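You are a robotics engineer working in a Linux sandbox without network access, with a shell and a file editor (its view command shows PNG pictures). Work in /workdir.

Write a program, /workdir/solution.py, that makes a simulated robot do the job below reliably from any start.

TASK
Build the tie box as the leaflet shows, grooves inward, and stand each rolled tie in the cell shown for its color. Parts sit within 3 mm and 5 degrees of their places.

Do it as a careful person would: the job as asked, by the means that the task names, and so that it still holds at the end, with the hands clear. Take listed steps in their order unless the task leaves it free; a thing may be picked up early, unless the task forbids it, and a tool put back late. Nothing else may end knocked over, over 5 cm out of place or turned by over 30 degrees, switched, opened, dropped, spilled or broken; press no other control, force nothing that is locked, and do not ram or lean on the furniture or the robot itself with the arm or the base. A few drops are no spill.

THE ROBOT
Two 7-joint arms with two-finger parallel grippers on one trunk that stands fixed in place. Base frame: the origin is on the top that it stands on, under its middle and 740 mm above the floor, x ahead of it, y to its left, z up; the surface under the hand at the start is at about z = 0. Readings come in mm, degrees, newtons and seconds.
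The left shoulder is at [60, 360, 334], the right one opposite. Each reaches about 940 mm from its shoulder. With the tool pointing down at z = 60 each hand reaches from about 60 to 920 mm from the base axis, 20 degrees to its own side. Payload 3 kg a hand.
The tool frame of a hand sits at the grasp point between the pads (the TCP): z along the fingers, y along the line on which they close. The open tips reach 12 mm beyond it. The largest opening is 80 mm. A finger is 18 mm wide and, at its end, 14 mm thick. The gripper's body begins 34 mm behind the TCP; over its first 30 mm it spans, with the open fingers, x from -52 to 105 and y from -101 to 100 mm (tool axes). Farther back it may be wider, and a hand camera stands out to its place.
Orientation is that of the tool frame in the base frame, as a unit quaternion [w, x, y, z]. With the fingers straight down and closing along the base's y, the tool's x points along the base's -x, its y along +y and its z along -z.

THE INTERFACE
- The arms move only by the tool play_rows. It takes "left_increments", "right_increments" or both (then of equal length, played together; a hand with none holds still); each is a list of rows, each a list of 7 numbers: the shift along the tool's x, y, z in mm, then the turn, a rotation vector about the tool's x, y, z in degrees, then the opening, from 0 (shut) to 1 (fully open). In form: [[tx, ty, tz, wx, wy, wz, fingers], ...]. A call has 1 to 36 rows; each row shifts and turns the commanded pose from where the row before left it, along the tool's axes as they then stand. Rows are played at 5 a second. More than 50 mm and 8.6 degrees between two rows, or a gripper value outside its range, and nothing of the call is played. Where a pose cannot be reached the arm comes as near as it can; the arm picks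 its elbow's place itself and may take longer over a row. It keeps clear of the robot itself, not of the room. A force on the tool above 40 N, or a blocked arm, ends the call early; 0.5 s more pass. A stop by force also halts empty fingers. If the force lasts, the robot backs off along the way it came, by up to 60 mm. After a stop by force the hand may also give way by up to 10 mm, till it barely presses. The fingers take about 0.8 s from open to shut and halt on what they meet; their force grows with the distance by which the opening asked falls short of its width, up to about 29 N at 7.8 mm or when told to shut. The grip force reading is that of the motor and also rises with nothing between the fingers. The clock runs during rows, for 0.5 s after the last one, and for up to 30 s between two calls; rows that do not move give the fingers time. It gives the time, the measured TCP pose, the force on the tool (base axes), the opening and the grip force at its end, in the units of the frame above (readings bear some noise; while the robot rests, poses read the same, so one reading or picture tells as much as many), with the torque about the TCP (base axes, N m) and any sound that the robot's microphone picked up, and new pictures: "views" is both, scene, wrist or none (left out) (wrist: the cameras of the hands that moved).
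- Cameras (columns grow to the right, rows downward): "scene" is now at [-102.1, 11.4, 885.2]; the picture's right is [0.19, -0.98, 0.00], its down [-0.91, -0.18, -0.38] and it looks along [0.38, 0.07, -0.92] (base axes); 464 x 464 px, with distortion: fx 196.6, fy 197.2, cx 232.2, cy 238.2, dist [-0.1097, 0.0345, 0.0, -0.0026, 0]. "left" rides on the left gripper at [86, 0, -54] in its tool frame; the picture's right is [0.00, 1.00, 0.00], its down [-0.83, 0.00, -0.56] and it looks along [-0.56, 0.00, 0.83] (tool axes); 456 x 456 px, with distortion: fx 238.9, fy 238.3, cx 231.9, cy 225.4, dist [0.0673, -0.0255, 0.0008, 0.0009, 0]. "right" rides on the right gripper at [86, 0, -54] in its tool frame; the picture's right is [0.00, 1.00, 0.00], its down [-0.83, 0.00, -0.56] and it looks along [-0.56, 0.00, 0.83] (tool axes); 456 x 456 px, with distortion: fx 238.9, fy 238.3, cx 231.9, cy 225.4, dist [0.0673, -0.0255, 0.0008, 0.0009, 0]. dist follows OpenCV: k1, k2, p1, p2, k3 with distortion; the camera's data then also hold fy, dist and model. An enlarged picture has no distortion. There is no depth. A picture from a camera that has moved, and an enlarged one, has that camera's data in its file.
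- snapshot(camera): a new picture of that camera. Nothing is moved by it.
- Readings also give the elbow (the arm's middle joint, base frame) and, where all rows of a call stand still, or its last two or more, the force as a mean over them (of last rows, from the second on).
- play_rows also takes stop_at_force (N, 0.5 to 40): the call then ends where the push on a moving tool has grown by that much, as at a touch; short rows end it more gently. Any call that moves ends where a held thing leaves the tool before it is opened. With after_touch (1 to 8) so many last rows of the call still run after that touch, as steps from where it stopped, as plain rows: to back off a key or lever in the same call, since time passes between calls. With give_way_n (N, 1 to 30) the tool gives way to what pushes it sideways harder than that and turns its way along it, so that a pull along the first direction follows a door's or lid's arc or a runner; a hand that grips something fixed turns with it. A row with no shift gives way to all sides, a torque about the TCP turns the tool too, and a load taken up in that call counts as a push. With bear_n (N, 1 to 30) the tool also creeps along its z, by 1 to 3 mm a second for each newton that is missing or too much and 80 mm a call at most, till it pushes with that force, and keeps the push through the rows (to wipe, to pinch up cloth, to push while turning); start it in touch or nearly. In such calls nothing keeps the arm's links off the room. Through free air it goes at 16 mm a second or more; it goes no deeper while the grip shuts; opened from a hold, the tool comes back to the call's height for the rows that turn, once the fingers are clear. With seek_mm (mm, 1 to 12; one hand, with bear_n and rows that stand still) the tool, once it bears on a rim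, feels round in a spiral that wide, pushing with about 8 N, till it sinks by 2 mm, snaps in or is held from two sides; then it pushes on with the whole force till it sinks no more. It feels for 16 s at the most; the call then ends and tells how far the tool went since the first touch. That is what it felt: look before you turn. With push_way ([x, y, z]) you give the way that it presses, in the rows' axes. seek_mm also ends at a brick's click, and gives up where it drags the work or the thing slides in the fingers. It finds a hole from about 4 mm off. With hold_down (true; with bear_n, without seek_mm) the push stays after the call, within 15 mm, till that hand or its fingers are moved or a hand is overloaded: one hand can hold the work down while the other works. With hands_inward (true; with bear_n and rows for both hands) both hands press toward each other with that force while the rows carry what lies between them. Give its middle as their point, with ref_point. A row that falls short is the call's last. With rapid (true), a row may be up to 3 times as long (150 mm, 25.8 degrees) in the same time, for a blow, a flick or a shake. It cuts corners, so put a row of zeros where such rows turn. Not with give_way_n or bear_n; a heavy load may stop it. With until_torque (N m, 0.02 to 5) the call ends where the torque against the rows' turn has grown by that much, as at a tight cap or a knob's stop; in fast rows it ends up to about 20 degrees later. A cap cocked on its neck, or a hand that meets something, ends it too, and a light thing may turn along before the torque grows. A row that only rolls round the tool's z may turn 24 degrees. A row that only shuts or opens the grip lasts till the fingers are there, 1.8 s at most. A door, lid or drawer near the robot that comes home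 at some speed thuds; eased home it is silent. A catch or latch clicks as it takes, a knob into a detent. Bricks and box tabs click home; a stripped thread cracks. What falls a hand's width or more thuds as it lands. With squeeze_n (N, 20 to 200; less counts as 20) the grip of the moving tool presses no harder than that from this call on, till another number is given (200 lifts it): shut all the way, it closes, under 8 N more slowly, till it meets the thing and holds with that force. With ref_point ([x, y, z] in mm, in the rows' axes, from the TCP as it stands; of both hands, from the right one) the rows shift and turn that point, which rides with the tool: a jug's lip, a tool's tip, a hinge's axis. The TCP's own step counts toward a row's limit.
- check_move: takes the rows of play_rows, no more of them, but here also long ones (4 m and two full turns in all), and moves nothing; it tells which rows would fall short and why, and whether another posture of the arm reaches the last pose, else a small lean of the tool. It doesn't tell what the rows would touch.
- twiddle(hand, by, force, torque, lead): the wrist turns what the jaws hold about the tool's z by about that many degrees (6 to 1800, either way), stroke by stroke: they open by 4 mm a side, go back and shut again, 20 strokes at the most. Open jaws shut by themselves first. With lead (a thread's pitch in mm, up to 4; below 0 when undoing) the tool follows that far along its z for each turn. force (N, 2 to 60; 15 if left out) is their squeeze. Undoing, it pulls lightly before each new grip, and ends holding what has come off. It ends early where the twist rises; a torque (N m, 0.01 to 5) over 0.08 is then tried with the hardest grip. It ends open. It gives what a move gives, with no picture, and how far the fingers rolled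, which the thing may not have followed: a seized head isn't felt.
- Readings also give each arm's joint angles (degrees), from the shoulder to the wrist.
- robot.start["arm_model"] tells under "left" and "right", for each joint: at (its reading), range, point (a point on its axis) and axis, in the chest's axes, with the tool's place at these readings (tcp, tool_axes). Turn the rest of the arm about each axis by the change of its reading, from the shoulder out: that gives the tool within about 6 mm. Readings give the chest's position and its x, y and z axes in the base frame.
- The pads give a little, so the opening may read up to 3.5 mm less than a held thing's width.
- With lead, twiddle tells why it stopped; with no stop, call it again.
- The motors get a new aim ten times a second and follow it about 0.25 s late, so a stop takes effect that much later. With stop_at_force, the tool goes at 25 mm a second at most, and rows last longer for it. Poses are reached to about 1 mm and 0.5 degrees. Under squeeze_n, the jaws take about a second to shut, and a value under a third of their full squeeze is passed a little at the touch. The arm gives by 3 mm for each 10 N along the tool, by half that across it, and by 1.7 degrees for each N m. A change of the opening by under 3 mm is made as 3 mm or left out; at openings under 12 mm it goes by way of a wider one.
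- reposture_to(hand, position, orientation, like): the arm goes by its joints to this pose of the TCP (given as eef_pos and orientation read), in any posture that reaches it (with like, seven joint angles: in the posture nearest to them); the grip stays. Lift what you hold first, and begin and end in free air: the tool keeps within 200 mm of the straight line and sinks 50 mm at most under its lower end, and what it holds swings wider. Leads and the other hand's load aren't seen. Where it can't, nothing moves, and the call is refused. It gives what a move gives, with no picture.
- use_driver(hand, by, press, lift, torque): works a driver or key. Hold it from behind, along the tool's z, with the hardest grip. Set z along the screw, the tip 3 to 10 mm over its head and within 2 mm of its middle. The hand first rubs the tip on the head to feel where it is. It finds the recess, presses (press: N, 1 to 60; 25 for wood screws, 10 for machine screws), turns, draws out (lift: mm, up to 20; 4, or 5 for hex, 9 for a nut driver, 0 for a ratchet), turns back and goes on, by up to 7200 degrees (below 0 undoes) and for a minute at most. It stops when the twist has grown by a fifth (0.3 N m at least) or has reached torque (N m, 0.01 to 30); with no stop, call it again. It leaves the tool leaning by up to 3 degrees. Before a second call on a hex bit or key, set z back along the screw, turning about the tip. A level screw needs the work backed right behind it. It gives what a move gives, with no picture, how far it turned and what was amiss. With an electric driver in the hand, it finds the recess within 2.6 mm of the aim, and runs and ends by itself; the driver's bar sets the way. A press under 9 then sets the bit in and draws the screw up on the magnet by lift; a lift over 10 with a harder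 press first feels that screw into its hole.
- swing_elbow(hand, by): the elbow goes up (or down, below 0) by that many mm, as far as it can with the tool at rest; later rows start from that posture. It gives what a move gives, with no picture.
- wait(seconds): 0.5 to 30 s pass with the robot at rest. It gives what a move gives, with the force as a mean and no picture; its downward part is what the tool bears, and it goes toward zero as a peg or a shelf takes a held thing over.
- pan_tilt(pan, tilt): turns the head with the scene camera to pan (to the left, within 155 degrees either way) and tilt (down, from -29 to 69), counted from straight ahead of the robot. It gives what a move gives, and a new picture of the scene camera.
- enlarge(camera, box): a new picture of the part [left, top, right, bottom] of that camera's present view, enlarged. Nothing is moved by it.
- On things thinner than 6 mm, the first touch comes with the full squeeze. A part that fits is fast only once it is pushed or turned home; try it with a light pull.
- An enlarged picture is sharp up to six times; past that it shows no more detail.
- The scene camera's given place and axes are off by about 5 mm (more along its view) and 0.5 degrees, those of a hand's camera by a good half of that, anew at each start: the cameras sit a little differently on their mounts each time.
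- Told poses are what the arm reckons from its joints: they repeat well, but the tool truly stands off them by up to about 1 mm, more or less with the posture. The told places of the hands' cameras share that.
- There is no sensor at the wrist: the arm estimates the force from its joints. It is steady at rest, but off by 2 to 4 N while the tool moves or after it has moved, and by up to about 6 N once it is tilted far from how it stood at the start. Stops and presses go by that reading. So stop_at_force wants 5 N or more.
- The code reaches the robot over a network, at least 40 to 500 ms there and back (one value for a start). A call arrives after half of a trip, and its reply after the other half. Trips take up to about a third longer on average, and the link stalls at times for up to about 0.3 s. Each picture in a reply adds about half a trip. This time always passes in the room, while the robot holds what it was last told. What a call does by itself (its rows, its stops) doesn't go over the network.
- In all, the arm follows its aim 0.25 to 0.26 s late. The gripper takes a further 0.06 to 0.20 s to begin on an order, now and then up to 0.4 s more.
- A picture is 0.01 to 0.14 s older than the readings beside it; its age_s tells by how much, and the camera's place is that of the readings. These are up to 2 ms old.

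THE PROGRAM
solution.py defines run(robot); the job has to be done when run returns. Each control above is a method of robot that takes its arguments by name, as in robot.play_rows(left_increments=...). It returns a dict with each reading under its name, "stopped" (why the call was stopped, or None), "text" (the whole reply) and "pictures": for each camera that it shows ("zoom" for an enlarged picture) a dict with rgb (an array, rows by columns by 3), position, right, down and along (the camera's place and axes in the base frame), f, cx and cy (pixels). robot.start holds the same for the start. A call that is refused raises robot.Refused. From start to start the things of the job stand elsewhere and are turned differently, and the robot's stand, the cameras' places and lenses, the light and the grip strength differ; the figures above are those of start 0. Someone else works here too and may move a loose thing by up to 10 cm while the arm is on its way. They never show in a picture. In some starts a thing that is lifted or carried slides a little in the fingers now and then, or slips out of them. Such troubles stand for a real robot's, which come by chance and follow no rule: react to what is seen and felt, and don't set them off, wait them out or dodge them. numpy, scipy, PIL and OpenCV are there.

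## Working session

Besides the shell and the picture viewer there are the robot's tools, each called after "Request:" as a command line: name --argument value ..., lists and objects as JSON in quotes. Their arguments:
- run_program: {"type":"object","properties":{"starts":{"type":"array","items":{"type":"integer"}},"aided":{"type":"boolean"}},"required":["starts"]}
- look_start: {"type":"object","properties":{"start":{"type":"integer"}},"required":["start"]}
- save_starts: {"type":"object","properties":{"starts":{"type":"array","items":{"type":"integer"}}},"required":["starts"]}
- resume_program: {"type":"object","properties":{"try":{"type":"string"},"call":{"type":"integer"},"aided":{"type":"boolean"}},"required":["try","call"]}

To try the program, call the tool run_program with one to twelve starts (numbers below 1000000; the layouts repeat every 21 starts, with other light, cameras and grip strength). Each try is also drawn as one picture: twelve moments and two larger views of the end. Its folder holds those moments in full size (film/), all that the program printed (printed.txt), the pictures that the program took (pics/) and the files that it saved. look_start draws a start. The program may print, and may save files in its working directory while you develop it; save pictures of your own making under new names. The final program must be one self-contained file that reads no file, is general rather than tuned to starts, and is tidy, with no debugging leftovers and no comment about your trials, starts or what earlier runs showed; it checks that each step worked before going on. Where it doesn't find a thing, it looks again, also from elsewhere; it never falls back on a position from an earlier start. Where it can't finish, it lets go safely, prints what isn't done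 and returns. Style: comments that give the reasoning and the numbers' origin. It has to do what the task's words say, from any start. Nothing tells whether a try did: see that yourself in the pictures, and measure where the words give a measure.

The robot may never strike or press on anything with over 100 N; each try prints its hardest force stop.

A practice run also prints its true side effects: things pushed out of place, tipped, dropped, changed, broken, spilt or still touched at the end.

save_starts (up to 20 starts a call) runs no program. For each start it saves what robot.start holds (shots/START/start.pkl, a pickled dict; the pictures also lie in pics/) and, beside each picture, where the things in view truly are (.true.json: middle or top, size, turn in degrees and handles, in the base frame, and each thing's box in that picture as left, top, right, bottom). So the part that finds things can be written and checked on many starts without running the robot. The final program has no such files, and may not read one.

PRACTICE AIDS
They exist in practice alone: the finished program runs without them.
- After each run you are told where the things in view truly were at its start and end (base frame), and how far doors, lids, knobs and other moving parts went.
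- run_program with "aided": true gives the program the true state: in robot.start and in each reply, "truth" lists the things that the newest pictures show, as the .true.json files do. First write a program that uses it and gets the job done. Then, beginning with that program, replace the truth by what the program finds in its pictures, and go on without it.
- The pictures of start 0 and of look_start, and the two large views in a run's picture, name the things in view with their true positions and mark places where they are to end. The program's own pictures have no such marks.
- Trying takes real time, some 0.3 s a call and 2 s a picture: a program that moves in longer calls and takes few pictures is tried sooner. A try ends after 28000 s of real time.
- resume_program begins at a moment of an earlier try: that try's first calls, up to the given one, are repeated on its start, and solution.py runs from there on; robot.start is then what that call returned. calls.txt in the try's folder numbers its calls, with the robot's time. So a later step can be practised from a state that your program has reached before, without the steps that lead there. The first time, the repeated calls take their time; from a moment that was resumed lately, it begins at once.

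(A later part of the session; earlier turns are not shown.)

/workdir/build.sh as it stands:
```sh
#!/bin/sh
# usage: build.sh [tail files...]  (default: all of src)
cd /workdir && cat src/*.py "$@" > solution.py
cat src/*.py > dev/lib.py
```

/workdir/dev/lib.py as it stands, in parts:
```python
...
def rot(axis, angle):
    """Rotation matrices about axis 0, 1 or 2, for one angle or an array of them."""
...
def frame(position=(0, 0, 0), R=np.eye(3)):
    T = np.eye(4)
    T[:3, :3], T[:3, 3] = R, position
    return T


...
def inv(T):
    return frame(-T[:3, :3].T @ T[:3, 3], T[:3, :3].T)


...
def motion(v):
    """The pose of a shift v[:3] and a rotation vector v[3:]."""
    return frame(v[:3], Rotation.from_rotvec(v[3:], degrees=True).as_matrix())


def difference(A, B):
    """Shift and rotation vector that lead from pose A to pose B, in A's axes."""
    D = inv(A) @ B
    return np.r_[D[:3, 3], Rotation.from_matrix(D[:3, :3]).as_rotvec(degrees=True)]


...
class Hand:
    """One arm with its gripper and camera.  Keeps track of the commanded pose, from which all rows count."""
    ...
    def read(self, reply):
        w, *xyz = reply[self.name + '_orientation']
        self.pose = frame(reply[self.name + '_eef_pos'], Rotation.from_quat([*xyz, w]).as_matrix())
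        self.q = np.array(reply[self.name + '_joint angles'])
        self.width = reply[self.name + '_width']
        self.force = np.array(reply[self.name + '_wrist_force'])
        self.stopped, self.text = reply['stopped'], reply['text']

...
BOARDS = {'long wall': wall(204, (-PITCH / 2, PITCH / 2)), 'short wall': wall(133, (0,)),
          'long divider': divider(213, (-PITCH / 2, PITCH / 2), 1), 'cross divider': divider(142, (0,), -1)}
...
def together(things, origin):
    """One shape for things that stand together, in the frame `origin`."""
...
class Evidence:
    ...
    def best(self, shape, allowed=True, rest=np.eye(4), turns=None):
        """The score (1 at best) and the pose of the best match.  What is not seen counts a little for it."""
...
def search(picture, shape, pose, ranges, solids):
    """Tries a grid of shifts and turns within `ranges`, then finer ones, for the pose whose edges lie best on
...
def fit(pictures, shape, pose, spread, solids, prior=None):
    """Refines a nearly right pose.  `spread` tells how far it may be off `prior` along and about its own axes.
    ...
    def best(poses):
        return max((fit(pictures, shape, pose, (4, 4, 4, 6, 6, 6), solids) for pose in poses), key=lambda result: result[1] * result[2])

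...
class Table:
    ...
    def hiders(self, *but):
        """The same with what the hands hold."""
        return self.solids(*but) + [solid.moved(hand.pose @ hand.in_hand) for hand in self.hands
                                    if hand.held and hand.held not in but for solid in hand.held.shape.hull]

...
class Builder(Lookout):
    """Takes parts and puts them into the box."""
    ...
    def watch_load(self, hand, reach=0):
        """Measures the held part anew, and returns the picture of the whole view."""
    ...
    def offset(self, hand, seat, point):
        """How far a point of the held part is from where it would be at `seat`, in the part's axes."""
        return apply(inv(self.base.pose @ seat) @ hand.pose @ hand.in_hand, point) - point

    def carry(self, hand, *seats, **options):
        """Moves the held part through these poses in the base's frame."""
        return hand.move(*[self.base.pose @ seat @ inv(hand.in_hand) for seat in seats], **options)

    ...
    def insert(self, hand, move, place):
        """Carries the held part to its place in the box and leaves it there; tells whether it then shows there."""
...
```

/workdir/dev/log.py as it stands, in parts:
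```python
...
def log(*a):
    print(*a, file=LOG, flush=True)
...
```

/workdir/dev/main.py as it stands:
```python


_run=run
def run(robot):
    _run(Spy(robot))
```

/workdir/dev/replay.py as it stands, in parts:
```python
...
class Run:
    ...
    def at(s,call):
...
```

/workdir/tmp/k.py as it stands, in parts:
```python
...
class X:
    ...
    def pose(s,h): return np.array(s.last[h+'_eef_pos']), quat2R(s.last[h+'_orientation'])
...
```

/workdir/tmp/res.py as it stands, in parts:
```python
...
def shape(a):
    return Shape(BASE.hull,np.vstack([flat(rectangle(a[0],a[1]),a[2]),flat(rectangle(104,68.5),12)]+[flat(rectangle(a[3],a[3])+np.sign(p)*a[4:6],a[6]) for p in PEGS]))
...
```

View /workdir/tmp/m.png

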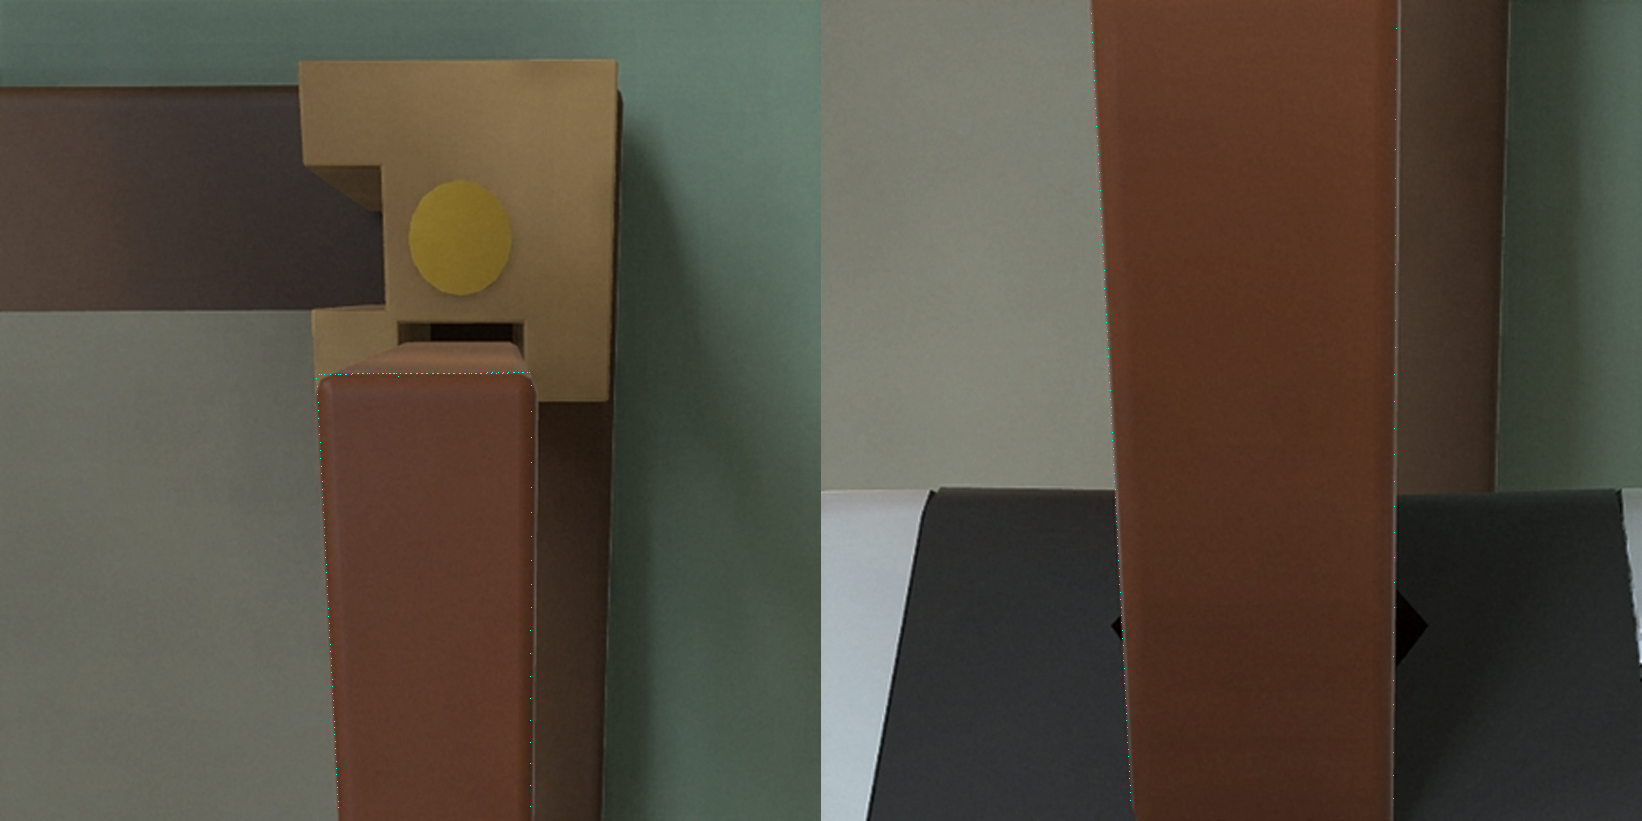

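```bash
cd /workdir && ls runs/022_start26; head -c 1500 runs/022_start26/calls.txt; echo; cat dev/log.py; grep -rn "torque" dev/*.py tmp/*.py | head
```

```text
calls.txt
film
film.png
log.txt
pics
printed.txt
snaps.pkl
solution.py
states.pkl
1 1.2 s play_rows
2 2.3 s play_rows
3 3.5 s reposture_to
4 4.8 s wait
5 7.5 s reposture_to
6 8.9 s wait
7 9.1 s enlarge
8 9.4 s enlarge
9 9.7 s enlarge
10 10.0 s enlarge
11 14.6 s reposture_to
12 15.9 s wait
13 16.1 s enlarge
14 18.0 s reposture_to
15 19.3 s wait
16 19.5 s enlarge
17 21.8 s reposture_to
18 23.2 s wait
19 23.4 s enlarge
20 25.2 s reposture_to
21 27.1 s reposture_to
22 28.4 s wait
23 28.6 s enlarge
24 32.9 s reposture_to
25 36.0 s reposture_to
26 37.4 s wait
27 39.4 s reposture_to
28 40.8 s wait
29 41.0 s enlarge
30 43.1 s reposture_to
31 44.5 s wait
32 44.6 s enlarge
33 46.5 s reposture_to
34 47.9 s wait
35 48.1 s enlarge
36 50.2 s reposture_to
37 51.6 s wait
38 51.8 s enlarge
39 55.8 s reposture_to
40 57.1 s wait
41 57.3 s enlarge
42 59.5 s reposture_to
43 61.3 s reposture_to
44 62.7 s wait
45 65.8 s reposture_to
46 68.1 s reposture_to
47 69.5 s wait
48 69.7 s enlarge
49 70.0 s enlarge
50 70.2 s enlarge
51 70.5 s enlarge
52 71.0 s enlarge
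53 71.5 s enlarge
54 72.2 s enlarge
55 72.7 s enlarge
56 73.4 s enlarge
57 74.0 s enlarge
58 74.7 s enlarge
59 77.6 s reposture_to
60 80.2 s reposture_to
61 81.6 s wait
62 81.8 s enlarge
63 82.2 s enlarge
64 82.8 s enlarge
65 83.3 s enlarge
66 87.7 s play_rows
67 91.0 s reposture_to
68 93.0 s reposture_to
69 95.8 s reposture_to
70 98.8 s reposture_to
71 100.1 s wait
72 102.2 s reposture_to
73 104.3 s reposture_to
74 105.7 s wait
75 105.8 s enlarge
76 106.2 s enlarge
77 107.1 s enlarge
78 110.1 s play_rows
79 112.3 s repostur


import pickle, time, traceback
np.set_printoptions(precision=2, suppress=True, linewidth=220)
LOG = open('log.txt', 'w')
def log(*a):
    print(*a, file=LOG, flush=True)
class Spy:
    def __init__(self, robot):
        self._r, self.start, self.Refused, self.n, self.pic = robot, robot.start, robot.Refused, 0, 0
    def __getattr__(self, name):
        f = getattr(self._r, name)
        def call(**k):
            self.n += 1
            try:
                r = f(**k)
            except self._r.Refused as e:
                log(f'#{self.n} {name} REFUSED', str(e)[:200], np.array(k.get('like', 0))); raise
            if name == 'reposture_to':
                q = np.array(r[k['hand'] + '_joint angles'])
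                log(f'#{self.n} t{r["t"]:.0f} rep {k["hand"][0]}', np.array(k['position']).round(), q.round(), 'OFF %.1f' % np.abs(q - k['like']).max() if np.abs(q - k['like']).max() > 2 else '', r['stopped'] or '')
            elif name == 'play_rows':
                h = 'left' if 'left_increments' in k else 'right'; rows = np.array(k[h + '_increments'])
                log(f'#{self.n} t{r["t"]:.0f} rows {h[0]} {len(rows)}', np.array(r[h + '_eef_pos']), 'F', np.array(r[h + '_wrist_force']), 'w', r[h + '_width'], 
                    *[l[:160] for l in r['text'].split('\n') if not re.match(r'[\w ,]+: [\[\d-]', l) and l.strip() and 'as was asked' not in l][:3], 'STOP' * bool(r['stopped']))
            elif name == 'wait':
                pass
            elif name == 'enlarge':
                log(f'#{self.n} pic', k['camera'], k['box'])
            return r
        return call

_shoot=Lookout.shoot
STATES=open('states.pkl','wb')
def _sh(self,hand=None,points=None):
    p=_shoot(self,hand,points)
    pickle.dump(dict(call=self.robot.n,hand=hand and hand.name,pose=p.pose,told=p.told,spheres=p.spheres,screens=[(s.pose,s.half,s.radius,m) for s,m in p.screens],
        things=[(t.name,t.pose,t.place,t.seat) for t in self.things],hands=[(h.pose,h.q,h.width,h.held and h.held.name,h.in_hand) for h in self.hands],gripped=[h.gripped for h in self.hands]),STATES); STATES.flush()
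    return p
Lookout.shoot=_sh
_cal=calibrate
def calibrate(camera,pictures,base,*a):
    r,v=_cal(camera,pictures,base,*a); n=len(v)*6
    log('CAL',camera.name,v[0],'base',base.pose[:3,3],round(yaw_of(base.pose),2),'px',np.median(np.abs(r.fun[:-n])).round(3),len(r.fun),'own',np.abs(v[2:]).max(0))

# ---- snapshots of the whole state, for resuming
import io, zlib, base64
SHAPES={'post':POST,'base':BASE,'rack':RACK,'leaflet':LEAFLET,'can':CAN,**BOARDS,**TIES}
SNAPS=open('snaps.pkl','wb')
class _P(pickle.Pickler):
    def persistent_id(s,o):
        if isinstance(o,Spy): return ('robot',)
        if isinstance(o,Shape): return next((('shape',k) for k,v in SHAPES.items() if v is o),None)
        if isinstance(o,np.ndarray) and o.ndim==3 and o.shape[0]>400: return ('img',o.shape)
        if isinstance(o,type) and o.__name__ in globals() and globals()[o.__name__] is o: return ('class',o.__name__)
    def reducer_override(s,o):
        if type(o).__name__ in ('Thing','Hand','Arm','Camera','Picture','Solid'): return (object.__new__,(type(o),),o.__dict__)
        return NotImplemented
def snap(job,what):
    b=io.BytesIO(); _P(b,4).dump((job.__dict__,)); pickle.dump((job.robot.n,what,zlib.compress(b.getvalue())),SNAPS); SNAPS.flush(); log('SNAP',job.robot.n,what)
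def unsnap(blob,robot):
    class U(pickle.Unpickler):
        def persistent_load(s,p):
            return robot if p[0]=='robot' else SHAPES[p[1]] if p[0]=='shape' else globals()[p[1]] if p[0]=='class' else np.zeros(p[1],np.float32)
    job=Job.__new__(Job); job.__dict__.update(U(io.BytesIO(zlib.decompress(blob))).load()[0]); return job
def _wrap(name):
    f=getattr(Job,name)
    def g(self,*a):
        snap(self,name); return f(self,*a)
    setattr(Job,name,g)
_wrap('advance'); _wrap('free_hands')
```

```bash
cd /workdir && sed -n 1,75p src/f_plan.py; cat dev/mkresume.py
```

```text
# ---------------------------------------------------------------------------------------------- planning

LET_GO = 6               # how much wider than a part the jaws open to leave it
HANDOVER_OPENING = 26    # leaves 8 mm to each side of a board that the other hand holds
HANDS_APART = 82         # along that board, which leaves 36 mm between the grippers


def turned(T, angles):
    return [T @ upright(0, 0, 0, angle) for angle in angles]


def same_poses(shape, pose):
    """The poses in which the part looks and serves the same as in this one."""
    if shape.round:
        return turned(pose, range(0, 360, 15))
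    return turned(pose, (0, 180) if shape.half[1] < 3 else (0,))    # dividers have no inner side


def most_like(shape, pose, other):
    """The one of them that is turned most like the other pose."""
    return min(same_poses(shape, pose), key=lambda same: norm(difference(other, same)[3:]))


def grips(shape):
    """Ways to hold a part, best first: (cost, pose of the tool in the part's frame).

    The hand may lean about the line on which it closes, so the pads still lie flat; that lets it reach beside
    the mast and close to its own shoulder.  At a positive lean the camera's side is the higher one.
    """
    found = []
    for lean in 0, 10, 20, 30, 40, 50, -10, -18:
        cost = abs(lean) * (.8 if lean > 0 else 1.5) + max(lean - 30, 0)
        height = shape.height - 9 + 6 * np.sin(np.radians(abs(lean)))
        if shape.round:
            places = [(0, 0, 0)]
        elif shape is POST:
            places = [(0, 0, yaw) for yaw in range(0, 360, 90)]
        else:
            # A board's end is measured best straight below the camera, and has to be in its view.
            below = (rot(1, lean) @ CAMERA)[0]
            ends = np.arange(86, 30, -14)
            places = [(.4 * abs(end - below) + .5 * max(abs(shape.half[0] - end) - 20, 0), side * (end - shape.half[0]), 90 - 90 * side)
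                      for end in np.r_[ends, ends[0] + 14] for side in (1, -1)
                      if (end * np.cos(np.radians(lean)) < CAMERA[0] + 1 if lean >= 0 else end < 80)]
        found += [(cost + more, frame((x, 0, height), rot(2, yaw) @ FINGERS_DOWN @ rot(1, lean))) for more, x, yaw in places]
    return sorted(found, key=lambda grip: grip[0])


def rescue_grips(shape):
    """More ways to hold a part, for one that has fallen.

    A board that leans is taken by its faces, askew if need be, and swings into line as the jaws shut.  One that lies
    is taken by its edges, where that leaves room for the other hand to take it over.
    A post or tie is taken from the side and turned about the line on which the jaws close.  The gripper clears the
    table at leans from -45 to 74 degrees, so one grip serves for a quarter turn; the last ones only lay it down anew.
    """
    if not shape.long:
        top = shape.height - 13
        return [(cost, frame((0, 0, height), rot(2, yaw) @ FINGERS_DOWN @ rot(1, lean)) @ frame((0, 0, -5 if shape is POST else -1)))
                for cost, lean, height in ((20, 68, top), (30, 62, top), (30, -40, top), (40, -45, top), (50, 74, top), (40, 45, top),
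                                           (170, 90, shape.half[2]), (170, -90, shape.half[2]), (180, 90, 10), (180, -90, 10),
                                           (190, 115, 13), (190, 138, 13), (190, -112, 13))
                for yaw in range(0, 360, 360 if shape.round else 90)]
    found, last = [], shape.half[0] - 12
    for x, yaw, lean in itertools.product(np.linspace(-last, last, round(last / 8)), (0, 180), (0, -15, 15, 30)):
        cost, R = 20 + abs(lean) + abs(x) / 5, rot(2, yaw) @ rot(1, lean)
        found += [(cost + abs(roll) + 3 * up, frame((x, 0, shape.height - 9 + up), rot(0, roll + 180) @ R))
                  for roll in (0, -25, 25) for up in (0, 11)]
        if HANDS_APART - abs(x) < last:
            found += [(cost + 30, frame((x, face * (13.7 + abs(lean) / 12 - shape.half[1]), shape.half[2]), rot(0, 90 * face) @ R))
                      for face in (1, -1)]
    return found

import sys,pickle,base64
run,call=sys.argv[1],int(sys.argv[2]); body=sys.argv[3] if len(sys.argv)>3 else None
f=open(f'/workdir/runs/{run}/snaps.pkl','rb')
while True:
    n,what,blob=pickle.load(f)
    if n==call: break
body=body or ('job.free_hands(); job.follow_leads(); job.inspect(); ' if what=='free_hands' else '')+'job.build()'
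open('/workdir/dev/resume.py','w').write(f'''
BLOB={base64.b85encode(blob)!r}
def run(robot):
    robot=Spy(robot); robot.n={call}; job=unsnap(base64.b85decode(BLOB),robot)
    try:
        {body}
    except Exception as e:
        log(traceback.format_exc()); print('FAILED',repr(e))
''')
print(what,len(blob))
```

```bash
cd /workdir && python - <<'E'
s=open('dev/log.py').read()
s=s.replace("""'F', np.array(r[h + '_wrist_force']), 'w',""","""'F', np.array(r[h + '_wrist_force']), 'T', np.array(r[h + '_torque']), 'w',""")
open('dev/log.py','w').write(s)
E
cat > dev/exp_torque.py <<'E'

_read=Hand.read
def _rd(self,reply):
    _read(self,reply); self.torque=np.array(reply[self.name+'_torque'])
Hand.read=_rd
def _eb(self,hand,rim):
    hand.in_hand=hand.gripped@frame((0,0,0))
    half = hand.held.shape.half
    way = -np.sign(hand.in_hand[0, 0])
    far = way * np.array([half[0], 0, 0])
    def sloping(along, far_height, near_height, side=0):
        slope = way * np.degrees(np.arcsin((near_height - far_height) / 2 / half[0]))
        return rim @ frame(far + (way * along, side, far_height), rot(1, slope)) @ frame(-far)
    def tell(tag):
        R=hand.pose[:3,:3]
        log('EXP',tag,'far',self.offset(hand,rim,far),'near',self.offset(hand,rim,-far),'F',R.T@hand.force,'T',np.round(R.T@hand.torque,3).tolist(), hand.stopped)
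    def look():
        keep=hand.in_hand; self.watch_load(hand); hand.in_hand=keep
    for side in (0,3):
        self.carry(hand,sloping(-1.6,9,20,side),sloping(-1.6,5,16,side)); tell('start %d'%side); look()
        for h in (3,2,1,0,-1,-2,-3,-4,-5):
            self.carry(hand,sloping(-1.6,h,h+11,side)); tell('h %d'%h)
        hand.read(self.robot.wait(seconds=1)); tell('wait'); look()
        for h in (-3,0,3,6):
            self.carry(hand,sloping(-1.6,h,h+11,side)); tell('h %d'%h)
        look()
    raise SystemExit
Builder.enter_board=_eb
E
python dev/mkresume.py 024_start22 195 'job.advance()' && sed -i 's/except Exception as e/except BaseException as e/' dev/resume.py && ./build.sh dev/log.py dev/exp_torque.py dev/resume.py
```

```text
advance 7383
```

Request:
resume_program --try "024_start22" --call 195

```text
start 22: the program ran to its end; ended at 314 s after 63 calls; force stops 0; side effects: tb wall1 is still touched; picture: runs/025_start22/film.png
truly, at the start (base frame, mm): tie box base middle [248.0, 124.0, 16.0], turned -113.0 degrees; corner post middle [271.0, -78.0, 30.0], turned -92.0 degrees; corner post middle [399.0, -108.0, 30.0], turned -172.0 degrees; corner post middle [94.0, -98.0, 30.0], turned 119.0 degrees; corner post middle [231.0, -146.0, 30.0], turned -16.0 degrees; long wall middle [276.0, 550.0, 33.0], turned -9.0 degrees; long wall middle [271.0, 515.0, 33.0], turned -9.0 degrees; long divider middle [265.0, 479.0, 31.0], turned -9.0 degrees; short wall middle [259.0, 444.0, 33.0], turned -9.0 degrees; short wall middle [254.0, 408.0, 33.0], turned -9.0 degrees; cross divider middle [248.0, 372.0, 31.0], turned -9.0 degrees; cross divider middle [242.0, 337.0, 31.0], turned -9.0 degrees; red silk tie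 middle [515.0, -304.0, 38.0], turned -62.0 degrees; blue silk tie middle [261.0, -331.0, 38.0], turned -110.0 degrees; yellow silk tie middle [415.0, -275.0, 38.0], turned 18.0 degrees; green silk tie middle [444.0, -43.0, 38.0], turned -171.0 degrees
truly, at the end (base frame, mm): tie box base middle [283.0, 145.0, 16.0], turned -114.0 degrees; corner post middle [172.0, 75.0, 48.0], turned -24.0 degrees; corner post middle [260.0, 274.0, 48.0], turned -114.0 degrees; corner post middle [394.0, 215.0, 48.0], turned 156.0 degrees; corner post middle [307.0, 15.0, 48.0], turned 67.0 degrees; long wall middle [276.0, 550.0, 33.0], turned -9.0 degrees; long wall middle [347.0, 117.0, 115.0], turned 66.0 degrees; long divider middle [265.0, 478.0, 31.0], turned -9.0 degrees; short wall middle [259.0, 443.0, 33.0], turned -9.0 degrees; short wall middle [254.0, 407.0, 33.0], turned -9.0 degrees; cross divider middle [248.0, 372.0, 31.0], turned -9.0 degrees; cross divider middle [242.0, 336.0, 31.0], turned -9.0 degrees; red silk tie middle [515.0, -304.0, 38.0], turned -62.0 degrees; blue silk tie middle [261.0, -331.0, 38.0], turned -110.0 degrees; yellow silk tie middle [415.0, -275.0, 38.0], turned 18.0 degrees; green silk tie middle [444.0, -43.0, 38.0], turned -171.0 degrees
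FAILED SystemExit()
```

```bash
cd /workdir && grep -E "EXP|free|load" runs/025_start22/log.txt | cut -c1-220
```

```text
  free [-0.09  0.21  0.48  0.   -0.68  0.01]
  load 0.91 1444 [-0.09  0.21  0.42 -0.   -0.69  0.01] 
EXP start 0 far [1.42 0.25 5.12] near [ 1.13  0.05 16.1 ] F [-0.37  1.03  1.14] T [0.093, 0.177, -0.102] None
  free [-0.08  0.2  -0.53  0.01 -1.89 -0.01]
  load 0.93 984 [-0.08  0.2  -0.53  0.01 -1.89 -0.01] 
EXP h 3 far [1.55 0.2  2.82] near [ 1.26 -0.   13.8 ] F [-0.67  0.52  0.97] T [-0.012, 0.248, -0.138] None
EXP h 2 far [1.55 0.2  2.82] near [ 1.26 -0.   13.8 ] F [-0.42  0.4   1.13] T [-0.025, 0.243, -0.141] None
EXP h 1 far [1.56 0.42 1.22] near [ 1.27  0.22 12.2 ] F [-1.09  0.92  2.1 ] T [0.001, 0.285, -0.124] None
EXP h 0 far [ 1.64  0.24 -0.18] near [ 1.35  0.04 10.8 ] F [-0.72  1.56  1.77] T [0.079, 0.248, -0.096] None
EXP h -1 far [ 1.59  0.11 -1.18] near [ 1.3  -0.09  9.8 ] F [-0.56  1.71  1.81] T [0.053, 0.238, -0.102] None
EXP h -2 far [ 1.6   0.33 -2.18] near [1.31 0.13 8.8 ] F [-0.6   1.74  1.6 ] T [0.108, 0.236, -0.099] None
EXP h -3 far [ 1.55  0.2  -3.18] near [ 1.26 -0.    7.8 ] F [0.12 1.91 1.25] T [0.094, 0.155, -0.102] None
EXP h -4 far [ 1.74  0.28 -4.38] near [1.44 0.08 6.6 ] F [-0.33  1.12  1.15] T [-0.013, 0.213, -0.107] None
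EXP h -5 far [ 1.78  0.19 -4.38] near [ 1.48 -0.01  6.6 ] F [-0.38  0.94  1.04] T [-0.015, 0.213, -0.097] None
EXP wait far [ 1.78  0.19 -4.68] near [ 1.48 -0.01  6.3 ] F [-0.37  1.03  1.14] T [-0.002, 0.218, -0.094] None
  free [-0.08  0.21 -0.57  0.01 -1.89 -0.02]
  load 0.92 976 [-0.08  0.21 -0.57  0.01 -1.89 -0.02] 
EXP h -3 far [ 1.9   0.36 -2.62] near [ 1.61 -0.09  8.11] F [-0.8   0.97  1.45] T [-0.077, 0.244, 0.084] None
EXP h 0 far [ 1.8   0.63 -0.38] near [ 1.5   0.43 10.6 ] F [-0.49  1.26  1.62] T [-0.024, 0.216, 0.137] None
EXP h 3 far [1.89 0.67 2.92] near [ 1.59  0.47 13.9 ] F [-0.32  0.25  2.29] T [-0.049, 0.126, 0.162] None
EXP h 6 far [1.55 0.64 6.38] near [ 1.27  0.2  17.11] F [-0.09  0.44  2.65] T [0.052, 0.157, 0.176] None
  free [-0.07  0.2  -0.54  0.01 -1.9  -0.01]
  load 0.93 980 [-0.07  0.2  -0.54  0.01 -1.9  -0.01] 
EXP start 3 far [1.95 3.76 4.82] near [ 1.66  3.56 15.8 ] F [-1.12  0.74  1.89] T [0.065, 0.249, -0.037] None
  free [-0.07  0.15  0.31 -0.01 -0.7   0.06]
  load 0.89 936 [-0.07  0.15  0.31 -0.01 -0.7   0.06] 
EXP h 3 far [2.23 3.88 2.62] near [ 1.93  3.68 13.6 ] F [-0.97  0.62  2.44] T [0.029, 0.206, -0.107] None
EXP h 2 far [2.08 3.71 1.42] near [ 1.79  3.51 12.4 ] F [-0.74  0.62  1.47] T [-0.011, 0.181, -0.127] None
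EXP h 1 far [2.08 3.71 1.62] near [ 1.79  3.51 12.6 ] F [-0.49  0.72  1.53] T [-0.014, 0.15, -0.127] None
EXP h 0 far [1.94 3.83 0.3 ] near [ 1.68  3.41 10.68] F [-0.65  0.71  1.28] T [-0.021, 0.154, -0.139] None
EXP h -1 far [ 1.41  3.82 -0.13] near [1.19 3.4  9.35] F [0.47 0.65 0.21] T [-0.01, -0.109, -0.074] None
EXP h -2 far [ 1.83  2.91 -0.06] near [1.65 2.5  8.53] F [ 0.49 -0.3  -0.3 ] T [-0.025, -0.22, 0.016] None
EXP h -3 far [ 1.46  3.2  -0.31] near [1.29 2.2  8.04] F [ 1.47 -0.68 -1.93] T [-0.027, -0.399, 0.057] None
EXP h -4 far [ 1.24  3.06 -1.38] near [1.09 2.42 6.61] F [ 1.82 -0.27 -2.16] T [-0.014, -0.381, 0.04] None
EXP h -5 far [ 1.35  3.32 -2.38] near [1.19 2.68 5.61] F [ 1.6  -0.28 -2.21] T [-0.054, -0.36, 0.011] None
EXP wait far [ 1.42  3.29 -2.79] near [1.25 2.63 5.53] F [ 1.59  0.   -1.59] T [-0.05, -0.316, -0.02] None
  free [ 0.02  0.27 -0.12 -0.01 -1.33  0.1 ]
  load 0.89 944 [ 0.02  0.27 -0.12 -0.01 -1.33  0.1 ] 
EXP h -3 far [ 1.87  2.94 -2.85] near [1.59 2.44 7.77] F [ 0.64 -0.64  0.35] T [-0.184, -0.098, 0.019] None
EXP h 0 far [ 2.11  3.07 -0.01] near [ 1.79  2.77 11.33] F [-0.09 -0.09  0.19] T [-0.109, 0.014, 0.108] None
EXP h 3 far [2.3  3.3  2.35] near [ 1.98  3.02 13.91] F [-0.2  -1.08  0.67] T [-0.26, 0.025, 0.103] None
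EXP h 6 far [2.04 3.33 5.81] near [ 1.74  3.04 16.81] F [ 0.37 -0.73  1.32] T [-0.261, -0.038, 0.082] None
  free [ 0.02  0.27 -0.06 -0.01 -1.31  0.09]
  load 0.90 948 [ 0.02  0.27 -0.06 -0.01 -1.31  0.09] 
```

```bash
cd /workdir
cat > tmp/steady.py <<'E'
import sys; sys.path.insert(0,'dev')
from replay import *
def steady(p,h,j,ih):
    T=h.pose@ih; return fit([p],h.held.shape,T,(.3,.3,0,.1,0,.1),j.hiders(h.held))
def free(p,h,j,ih,reach=6):
    h.held.pose=h.pose@ih; shape=together([h.held],h.pose); solids=j.hiders(h.held); best=None
    for guess in [h.pose]+[search(p,shape,h.pose,(r,0,r,0,r,0),solids)[1] for r in (reach/2,reach)]:
        prior=h.pose@motion(difference(h.pose,guess)*(1,0,1,0,1,0))
        o=fit([p],shape,guess,(3,.3,3,.1,3,.1),solids,prior)
        if best is None or o[2]>best[2]: best=o
    return best
for run in sys.argv[1:]:
    r=Run(run); last=None
    for c,d in r.st.items():
        hs=[(x,g) for x,g in zip(d['hands'],d['gripped']) if x[3] in BOARDS]
        if len(hs)!=1: last=None; continue
        x,g=hs[0]
        if not np.allclose(x[4],g) or last==id(None) : continue
        key=g.tobytes()
        if key==last: continue
        last=key
        j,h,p=r.at(c)
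        if h is None or not h.held or p.f>260: continue
        s=steady(p,h,j,g); f=free(p,h,j,g)
        out=[]
        for v in ((0,0,3,0,0,0),(0,0,-3,0,0,0),(0,0,0,0,3,0),(0,0,0,0,-3,0),(2,0,0,0,0,0)):
            out.append(steady(p,h,j,motion(np.array(v,float))@g)[1])
        end=h.held.shape.half[0]-abs(inv(g)[0,3])
        print(run[9:],c,h.held.name[:7],'end %3.0f lean %3.0f'%(end,np.degrees(np.arcsin(g[0,2]))),'%.2f %4d'%s[1:],difference(h.pose@g,s[0])[[0,1,5]].round(2),'| free %.2f %4d'%f[1:],difference(h.pose,f[0])[[0,2,4]].round(1),'|',np.round(out,2))
E
./build.sh dev/log.py dev/main.py; (OMP_NUM_THREADS=1 python tmp/steady.py 022_start22 022_start26 022_start27 022_start29 > tmp/o1.txt 2>&1 & OMP_NUM_THREADS=1 python tmp/steady.py 022_start31 022_start32 022_start34 022_start35 > tmp/o2.txt 2>&1; wait); cat tmp/o1.txt tmp/o2.txt
```

```text
22 223 long wa end  72 lean  10 0.92  504 [ 0.05 -0.18 -0.06] | free 0.90  488 [-0.2 -0.1 -2.1] | [0.91 0.8  0.83 0.91 0.84]
22 260 long wa end 100 lean  30 0.93  672 [-0.05  0.24 -0.01] | free 0.88  700 [ 3.2 -4.8 -3.7] | [0.92 0.81 0.78 0.8  0.74]
22 306 short w end  47 lean   0 0.92  784 [-0.19  0.25 -0.05] | free 0.93  824 [-0.5  0.9  0.4] | [0.63 0.53 0.75 0.71 0.65]
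22 348 short w end  44 lean  10 0.97  464 [ 0.27 -0.21 -0.07] | free 0.98  492 [ 0.8 -0.7 -0.2] | [0.59 0.57 0.63 0.68 0.6 ]
22 384 long di end  99 lean  30 0.77  768 [-0.32  0.21  0.  ] | free 0.77  772 [ 0.9 -0.4 -0.8] | [0.8  0.76 0.75 0.81 0.75]
22 429 cross d end  42 lean  30 0.95 1004 [-0.2   0.25 -0.03] | free 0.99 1020 [ 1.8  3.7 -1. ] | [0.96 0.92 0.85 0.96 0.93]
22 476 cross d end  42 lean  30 0.97 1040 [-0.    0.41 -0.15] | free 0.96  984 [-1.1  1.3 -0.8] | [0.96 0.93 0.91 0.96 0.97]
26 227 long wa end  86 lean   0 0.90  656 [ 0.13 -0.18 -0.  ] | free 0.91  664 [-0.1 -0.1  0.1] | [0.81 0.72 0.87 0.82 0.68]
26 276 long wa end  86 lean  -0 0.96  676 [ 0.1   0.08 -0.04] | free 0.99  700 [-0.1 -0.5 -1.1] | [0.79 0.62 0.66 0.69 0.66]
26 326 short w end  47 lean  -0 0.86  712 [ 0.55 -0.11 -0.  ] | free 0.85  700 [-0.6 -0.4 -0.7] | [0.78 0.61 0.83 0.8  0.83]
26 370 short w end  47 lean   0 0.93  720 [-0.06 -0.04  0.11] | free 0.91  704 [ 0.1 -0.2 -0.1] | [0.65 0.68 0.69 0.73 0.82]
26 405 long di end  86 lean   0 0.84  704 [ 0.07 -0.07  0.02] | free 0.89  748 [0.7 0.3 0.1] | [0.75 0.76 0.64 0.84 0.81]
26 454 cross d end  44 lean   0 0.86  392 [-0.15 -0.08  0.04] | free 0.98  404 [ 1.4 -2.4 -0. ] | [0.69 0.8  0.96 0.71 0.71]
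26 499 cross d end  55 lean   0 0.98  652 [0.31 0.01 0.06] | free 0.98  640 [-0.5 -1.   0.1] | [0.81 0.95 0.88 0.85 0.8 ]
27 232 long wa end  86 lean  20 0.98  556 [ 0.39 -0.21  0.03] | free 0.97  552 [-0.4  0.5  0. ] | [0.91 0.79 0.72 0.94 0.71]
27 272 long wa end 100 lean  30 0.90  584 [ 0.29 -0.24 -0.01] | free 0.92  580 [-0.9  1.   0.8] | [0.92 0.83 0.79 0.77 0.76]
27 357 short w end  57 lean  20 0.93  384 [ 0.05 -0.26  0.04] | free 0.94  388 [-0.2  0.3 -0.5] | [0.91 0.77 0.79 0.96 0.77]
27 403 short w end  58 lean  20 0.98  404 [ 0.18  0.29 -0.02] | free 0.99  412 [0.2 0.1 0.4] | [0.78 0.61 0.77 0.85 0.65]
27 445 long di end 100 lean  30 0.98  664 [-0.29 -0.37 -0.02] | free 1.00  668 [-0.1  1.2  0.4] | [0.88 0.87 0.84 0.97 0.97]
27 487 cross d end  44 lean  30 0.97  276 [-0.11 -0.17  0.01] | free 0.97  280 [-0.3  0.8  0.4] | [0.88 0.74 0.95 0.97 0.92]
27 530 cross d end  42 lean  30 0.96  624 [ 0.12  0.17 -0.09] | free 0.98  608 [ 0.7  4.9 -0.6] | [0.97 0.89 0.85 0.94 0.87]
29 240 long wa end  86 lean  -0 0.91  616 [-0.11 -0.37 -0.03] | free 0.94  640 [-0.1  0.5 -0.3] | [0.92 0.88 0.55 0.94 0.71]
29 288 long wa end  72 lean -10 0.79  496 [-0.02  0.32  0.05] | free 0.88  556 [ 0.2 -0.1 -0.5] | [0.75 0.61 0.56 0.56 0.57]
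29 324 short w end  47 lean  10 0.87  576 [ 0.11  0.26 -0.05] | free 0.88  572 [-0.2  0.6  1. ] | [0.74 0.74 0.78 0.78 0.71]
29 355 short w end  44 lean  30 0.99  320 [0.01 0.24 0.01] | free 1.00  320 [-0.3  0.2 -0.7] | [0.92 0.78 0.88 1.   0.92]
29 398 long di end  86 lean  20 0.86  556 [ 0.29 -0.42 -0.02] | free 0.93  608 [ 1.5 -0.4 -3.1] | [0.92 0.75 0.66 0.96 0.82]
29 497 long di end  86 lean   0 0.89  688 [-0.25  0.3  -0.02] | free 0.88  688 [ 0.3 -0.  -0. ] | [0.76 0.84 0.6  0.82 0.68]
29 542 cross d end  44 lean  30 0.96  276 [-0.32  0.24 -0.01] | free 1.00  280 [-0.1  1.4 -0.1] | [0.95 0.92 0.91 0.99 0.73]
29 624 cross d end  44 lean  20 0.87  276 [-0.14  0.25 -0.01] | free 0.99  280 [0.2 0.8 1.2] | [1.   0.76 0.87 0.97 0.99]
31 225 long wa end  86 lean  10 0.96  640 [-0.07 -0.31 -0.01] | free 0.96  632 [-0.2  0.7  1.1] | [0.83 0.79 0.85 0.89 0.71]
31 258 long wa end  99 lean  30 0.96  672 [-0.2   0.27  0.02] | free 0.96  660 [-0.   0.4  0.3] | [0.96 0.86 0.74 0.86 0.77]
31 295 short w end  61 lean  10 0.95  576 [0.12 0.28 0.08] | free 0.95  576 [-0.1 -0.1  0.1] | [0.71 0.81 0.85 0.86 0.75]
31 339 short w end  47 lean  10 0.91  656 [-0.14 -0.29 -0.04] | free 0.91  644 [-0.2  0.6  0.6] | [0.61 0.59 0.73 0.76 0.67]
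31 371 long di end  86 lean  30 0.83  592 [-0.18  0.21  0.03] | free 0.98  616 [ 0.4  0.6 -0.6] | [0.89 0.78 0.83 0.95 0.92]
31 405 cross d end  43 lean  30 1.00  324 [-0.2   0.31  0.  ] | free 1.00  316 [-0.3  1.1  0.1] | [0.96 0.87 0.94 1.   0.98]
31 484 cross d end  56 lean   0 1.00  808 [ 0.35 -0.41  0.09] | free 1.00  788 [ 0.2 -1.1 -0.3] | [0.73 0.93 0.88 0.82 0.98]
31 525 cross d end  44 lean  30 0.81  316 [-0.1   0.32  0.  ] | free 0.98  324 [ 0.6  2.5 -1.2] | [0.93 0.76 0.75 0.9  0.95]
31 611 cross d end  56 lean   0 0.97  776 [0.04 0.4  0.08] | free 0.99  784 [-0.1 -0.4  0.2] | [0.71 0.88 0.86 0.81 0.98]
32 270 long wa end  86 lean  20 0.85  684 [-0.02  0.12  0.02] | free 0.95  740 [ 1.3 -0.1 -0.2] | [0.95 0.77 0.86 0.87 0.94]
32 411 long wa end  85 lean   0 0.94  644 [-0.25  0.12 -0.03] | free 0.98  668 [0.3 0.1 0.3] | [0.78 0.69 0.71 0.84 0.68]
32 454 long wa end  72 lean  20 0.80  488 [-0.25  0.18  0.1 ] | free 0.81  496 [ 0.3  0.1 -1.1] | [0.82 0.67 0.76 0.82 0.72]
32 496 short w end  44 lean  30 0.94  404 [-0.1   0.22  0.09] | free 0.94  400 [ 0.3 -0.1 -0.4] | [0.87 0.86 0.91 0.89 0.89]
32 550 short w end  33 lean  30 0.97  872 [ 0.11 -0.06  0.15] | free 0.96  876 [ 0.4 -1.  -0.6] | [0.95 0.92 0.87 0.82 0.84]
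32 594 long di end  86 lean  30 0.80  620 [-0.26  0.08 -0.02] | free 0.81  628 [ 1.8 -1.1 -2.9] | [0.8  0.65 0.68 0.8  0.76]
34 211 long wa end 100 lean  30 0.87  580 [-0.07  0.2  -0.07] | free 0.86  560 [-0.2  0.3  0.4] | [0.83 0.77 0.74 0.86 0.79]
34 261 long wa end  73 lean  10 0.94  476 [ 0.05 -0.31 -0.07] | free 0.95  488 [ 0.1 -0.3  0. ] | [0.63 0.84 0.85 0.77 0.7 ]
34 317 short w end  47 lean  -0 0.85  628 [ 0.3   0.2  -0.08] | free 0.82  636 [0.  0.9 2.2] | [0.67 0.69 0.66 0.62 0.6 ]
34 367 short w end  46 lean  10 0.90  696 [-0.28  0.28  0.01] | free 0.89  684 [0.2 0.3 0.6] | [0.82 0.79 0.74 0.88 0.76]
34 405 long di end  86 lean  30 0.96  552 [-0.12  0.21 -0.05] | free 0.95  548 [-0.1  0.1  0.9] | [0.94 0.75 0.85 0.87 0.97]
34 445 cross d end  44 lean  -0 0.92  496 [-0.05  0.34  0.03] | free 0.94  512 [ 1.3 -1.1  0.3] | [0.74 0.75 0.89 0.75 0.8 ]
34 562 cross d end  56 lean  -0 0.90  908 [ 0.24 -0.38  0.05] | free 0.98  952 [ 0.5 -3.2 -0.4] | [0.86 0.96 0.76 0.81 0.86]
34 603 cross d end  44 lean   0 0.96  516 [ 0.12  0.25 -0.14] | free 0.97  532 [ 0.2 -0.4  0.1] | [0.74 0.75 0.85 0.76 0.76]
35 224 long wa end  86 lean  10 0.97  664 [-0.12 -0.38  0.01] | free 0.94  644 [-0.1  1.4  0.1] | [0.9  0.67 0.78 0.88 0.65]
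35 258 long wa end  86 lean  30 0.88  540 [ 0.26  0.33 -0.02] | free 0.92  544 [-0.9  0.6  0.5] | [0.77 0.88 0.81 0.81 0.72]
35 292 short w end  61 lean  10 0.83  504 [-0.1  -0.25 -0.  ] | free 0.84  508 [0.1 0.2 0.9] | [0.73 0.69 0.72 0.82 0.72]
35 340 short w end  58 lean  20 0.92  428 [ 0.33 -0.38 -0.05] | free 0.92  432 [0.3 0.1 0.1] | [0.7  0.78 0.91 0.91 0.88]
35 407 long di end  86 lean  30 0.93  796 [ 0.18  0.08 -0.09] | free 0.94  860 [ 2.8 -2.3 -4.8] | [0.8  0.9  0.87 0.94 0.92]
35 450 cross d end  44 lean  30 0.98  444 [-0.23  0.17  0.01] | free 0.94  520 [ 4.3 -4.7 -1.1] | [0.63 0.85 0.94 0.9  0.97]
35 566 cross d end  57 lean   0 0.98 1012 [ 0.06  0.01 -0.06] | free 0.98  992 [-0.  -2.9 -0.3] | [0.94 0.98 0.87 0.92 0.84]
35 603 cross d end  42 lean  30 0.92  908 [-0.25  0.33 -0.07] | free 0.91  944 [-0.6 -4.1  0.9] | [0.84 0.93 0.88 0.9  0.88]
```

```bash
cd /workdir && for r in runs/019_* runs/02[0-2]_*; do awk -v r=$r '/=====/{w=$2" "$3} /SLID|left the tool|slipped/{print r, w, substr($0,1,110)}' $r/log.txt; done | sed 's/runs\///' | awk '{k=$1$2$3; c[k]++; if(c[k]<=2) print}' | head -70
```

```text
019_start17 long divider   load 0.95 644 [ 1.67  0.05  2.01  0.06  0.65 -0.06] SLID
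019_start9 cross divider   load 0.84 708 [ 1.32  0.17  0.96  0.    1.73 -0.06] SLID
020_start21 cross divider   load 0.96 424 [ 1.07  0.14  1.37  0.03 -1.82  0.08] SLID
020_start21 cross divider   load 0.99 344 [ 1.39  0.12 -0.8  -0.    0.64  0.03] SLID
020_start22 long wall   load 0.82 652 [ 2.8  -0.14 -5.03  0.02 -3.34 -0.05] SLID
020_start22 short wall #416 t540 rows l 4 [281.2 438.6 113.9] F [-0.7 -1.2 -2.6] w 0.0 left joints allow a turn about the tool's z of
020_start22 short wall <run_path>.Trouble: the left arm was stopped: stopped in row 4 (left hand): the held thing left the tool; the 
020_start27 corner post #171 t287 rep r [242. 293. 124.] [ 50.  41.  28.  96. -24.  49. -95.]  stopped (right hand): the held thing le
020_start27 corner post <run_path>.Trouble: the right arm was stopped: stopped (right hand): the held thing left the tool; the command
020_start31 set down   load 1.00 272 [-0.64  0.29  4.47  0.05 -5.07 -0.07] SLID
020_start32 corner post #189 t271 rep r [169. 213. 181.] [ 58.  15.  21. 132.  -9.  28. -94.] OFF 5.4 stopped (right hand): the held t
020_start32 corner post <run_path>.Trouble: the right arm was stopped: stopped (right hand): the held thing left the tool; the command
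020_start34 set down   load 0.88 396 [ -7.62   0.43  -3.72  -0.   -13.68   0.15] SLID
020_start35 long divider #381 t489 rows l 3 [255.  554.5 108.2] F [ 1.2  1.  -1.5] w 0.0 left joints allow a turn about the tool's z of
020_start35 long divider <run_path>.Trouble: the left arm was stopped: stopped in row 3 (left hand): the held thing left the tool; the 
020_start36 corner post   load 0.94 1024 [-0.15  0.64 -1.16  0.05  0.37 -0.  ] SLID
022_start22 cross divider   load 1.00 1224 [ 3.03  0.51 -3.14 -0.03 17.23  0.19] SLID
022_start22 cross divider   load 0.68 772 [10.24  0.58  8.03 -0.05  8.51  0.22] SLID
022_start22 set down   load 1.00 388 [-3.11  0.2  -0.42  0.03  2.96 -0.  ] SLID
022_start22 set aside #737 t1027 rows l 3 [ 360.5 -118.8  105.5] F [ 0.6 -0.8 -2.1] w 0.0 left joints allow a turn about the tool's 
022_start22 set aside <run_path>.Trouble: the left arm was stopped: stopped in row 3 (left hand): the held thing left the tool; the 
022_start29 corner post   load 1.00 388 [-1.18  0.38  0.15  0.01 -0.92 -0.  ] SLID
022_start29 long divider   load 0.93 608 [ 1.53  0.47 -0.42 -0.   -3.09  0.01] SLID
022_start29 cross divider   load 1.00 284 [-0.05  0.24  3.03 -0.03 -6.37  0.05] SLID
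022_start29 cross divider   load 1.00 344 [ 1.63  0.26 -2.08 -0.02 -6.51  0.02] SLID
022_start31 set down   load 1.00 320 [ -1.96   0.41   6.24  -0.08 -13.87   0.11] SLID
022_start32 corner post   load 0.96 408 [ 0.91  0.25 -0.14  0.01 -0.54  0.  ] SLID
022_start32 long wall   load 0.86 676 [ 0.79  0.07 -1.29  0.06 14.09 -0.02] SLID
022_start32 long wall   load 0.93 752 [ 0.33  0.12  1.33 -0.01 18.32 -0.1 ] SLID
022_start32 set down   load 0.85 992 [-0.82  0.11 -0.86  0.03  5.99  0.02] SLID
022_start32 long divider   load 0.81 796 [ 1.37  0.33 -0.53  0.07 26.73  0.18] SLID
022_start32 long divider   load 0.75 920 [ 1.36 -0.1  -3.56 -0.11 18.31 -0.07] SLID
022_start34 cross divider   load 0.95 248 [ 2.33  0.55 -2.64  0.03 -0.01 -0.03] SLID
022_start34 set down   load 0.93 504 [-1.96  0.45  2.09  0.01 -0.17  0.21] SLID
022_start35 long divider #368 t463 rows l 4 [255.7 554.3 108.7] F [-0.4 -1.2 -1.2] w 0.0 left joints allow a turn about the tool's z of
022_start35 long divider <run_path>.Trouble: the left arm was stopped: stopped in row 4 (left hand): the held thing left the tool; the 
022_start35 cross divider   load 0.94 520 [ 4.33  0.09 -4.73  0.02 -1.12  0.02] SLID
022_start35 cross divider #526 t685 rows r 4 [ 430.5 -174.4   96.9] F [ 1.9 -1.7 -0.9] w 0.0 right joints allow a turn about the tool's 
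022_start35 green tie #657 t862 rows l 3 [ 105.8 -107.9  124.2] F [-0.9 -0.1 -1.2] w 33.0 left joints allow a turn about the tool's 
022_start35 green tie <run_path>.Trouble: the left arm was stopped: stopped in row 3 (left hand): the held thing left the tool; the 
022_start35 purple tie #709 t938 rows l 3 [ 207.6 -171.2  122.1] F [1.1 0.4 0.2] w 31.0 left joints allow a turn about the tool's z o
022_start35 purple tie <run_path>.Trouble: the left arm was stopped: stopped in row 3 (left hand): the held thing left the tool; the 
```

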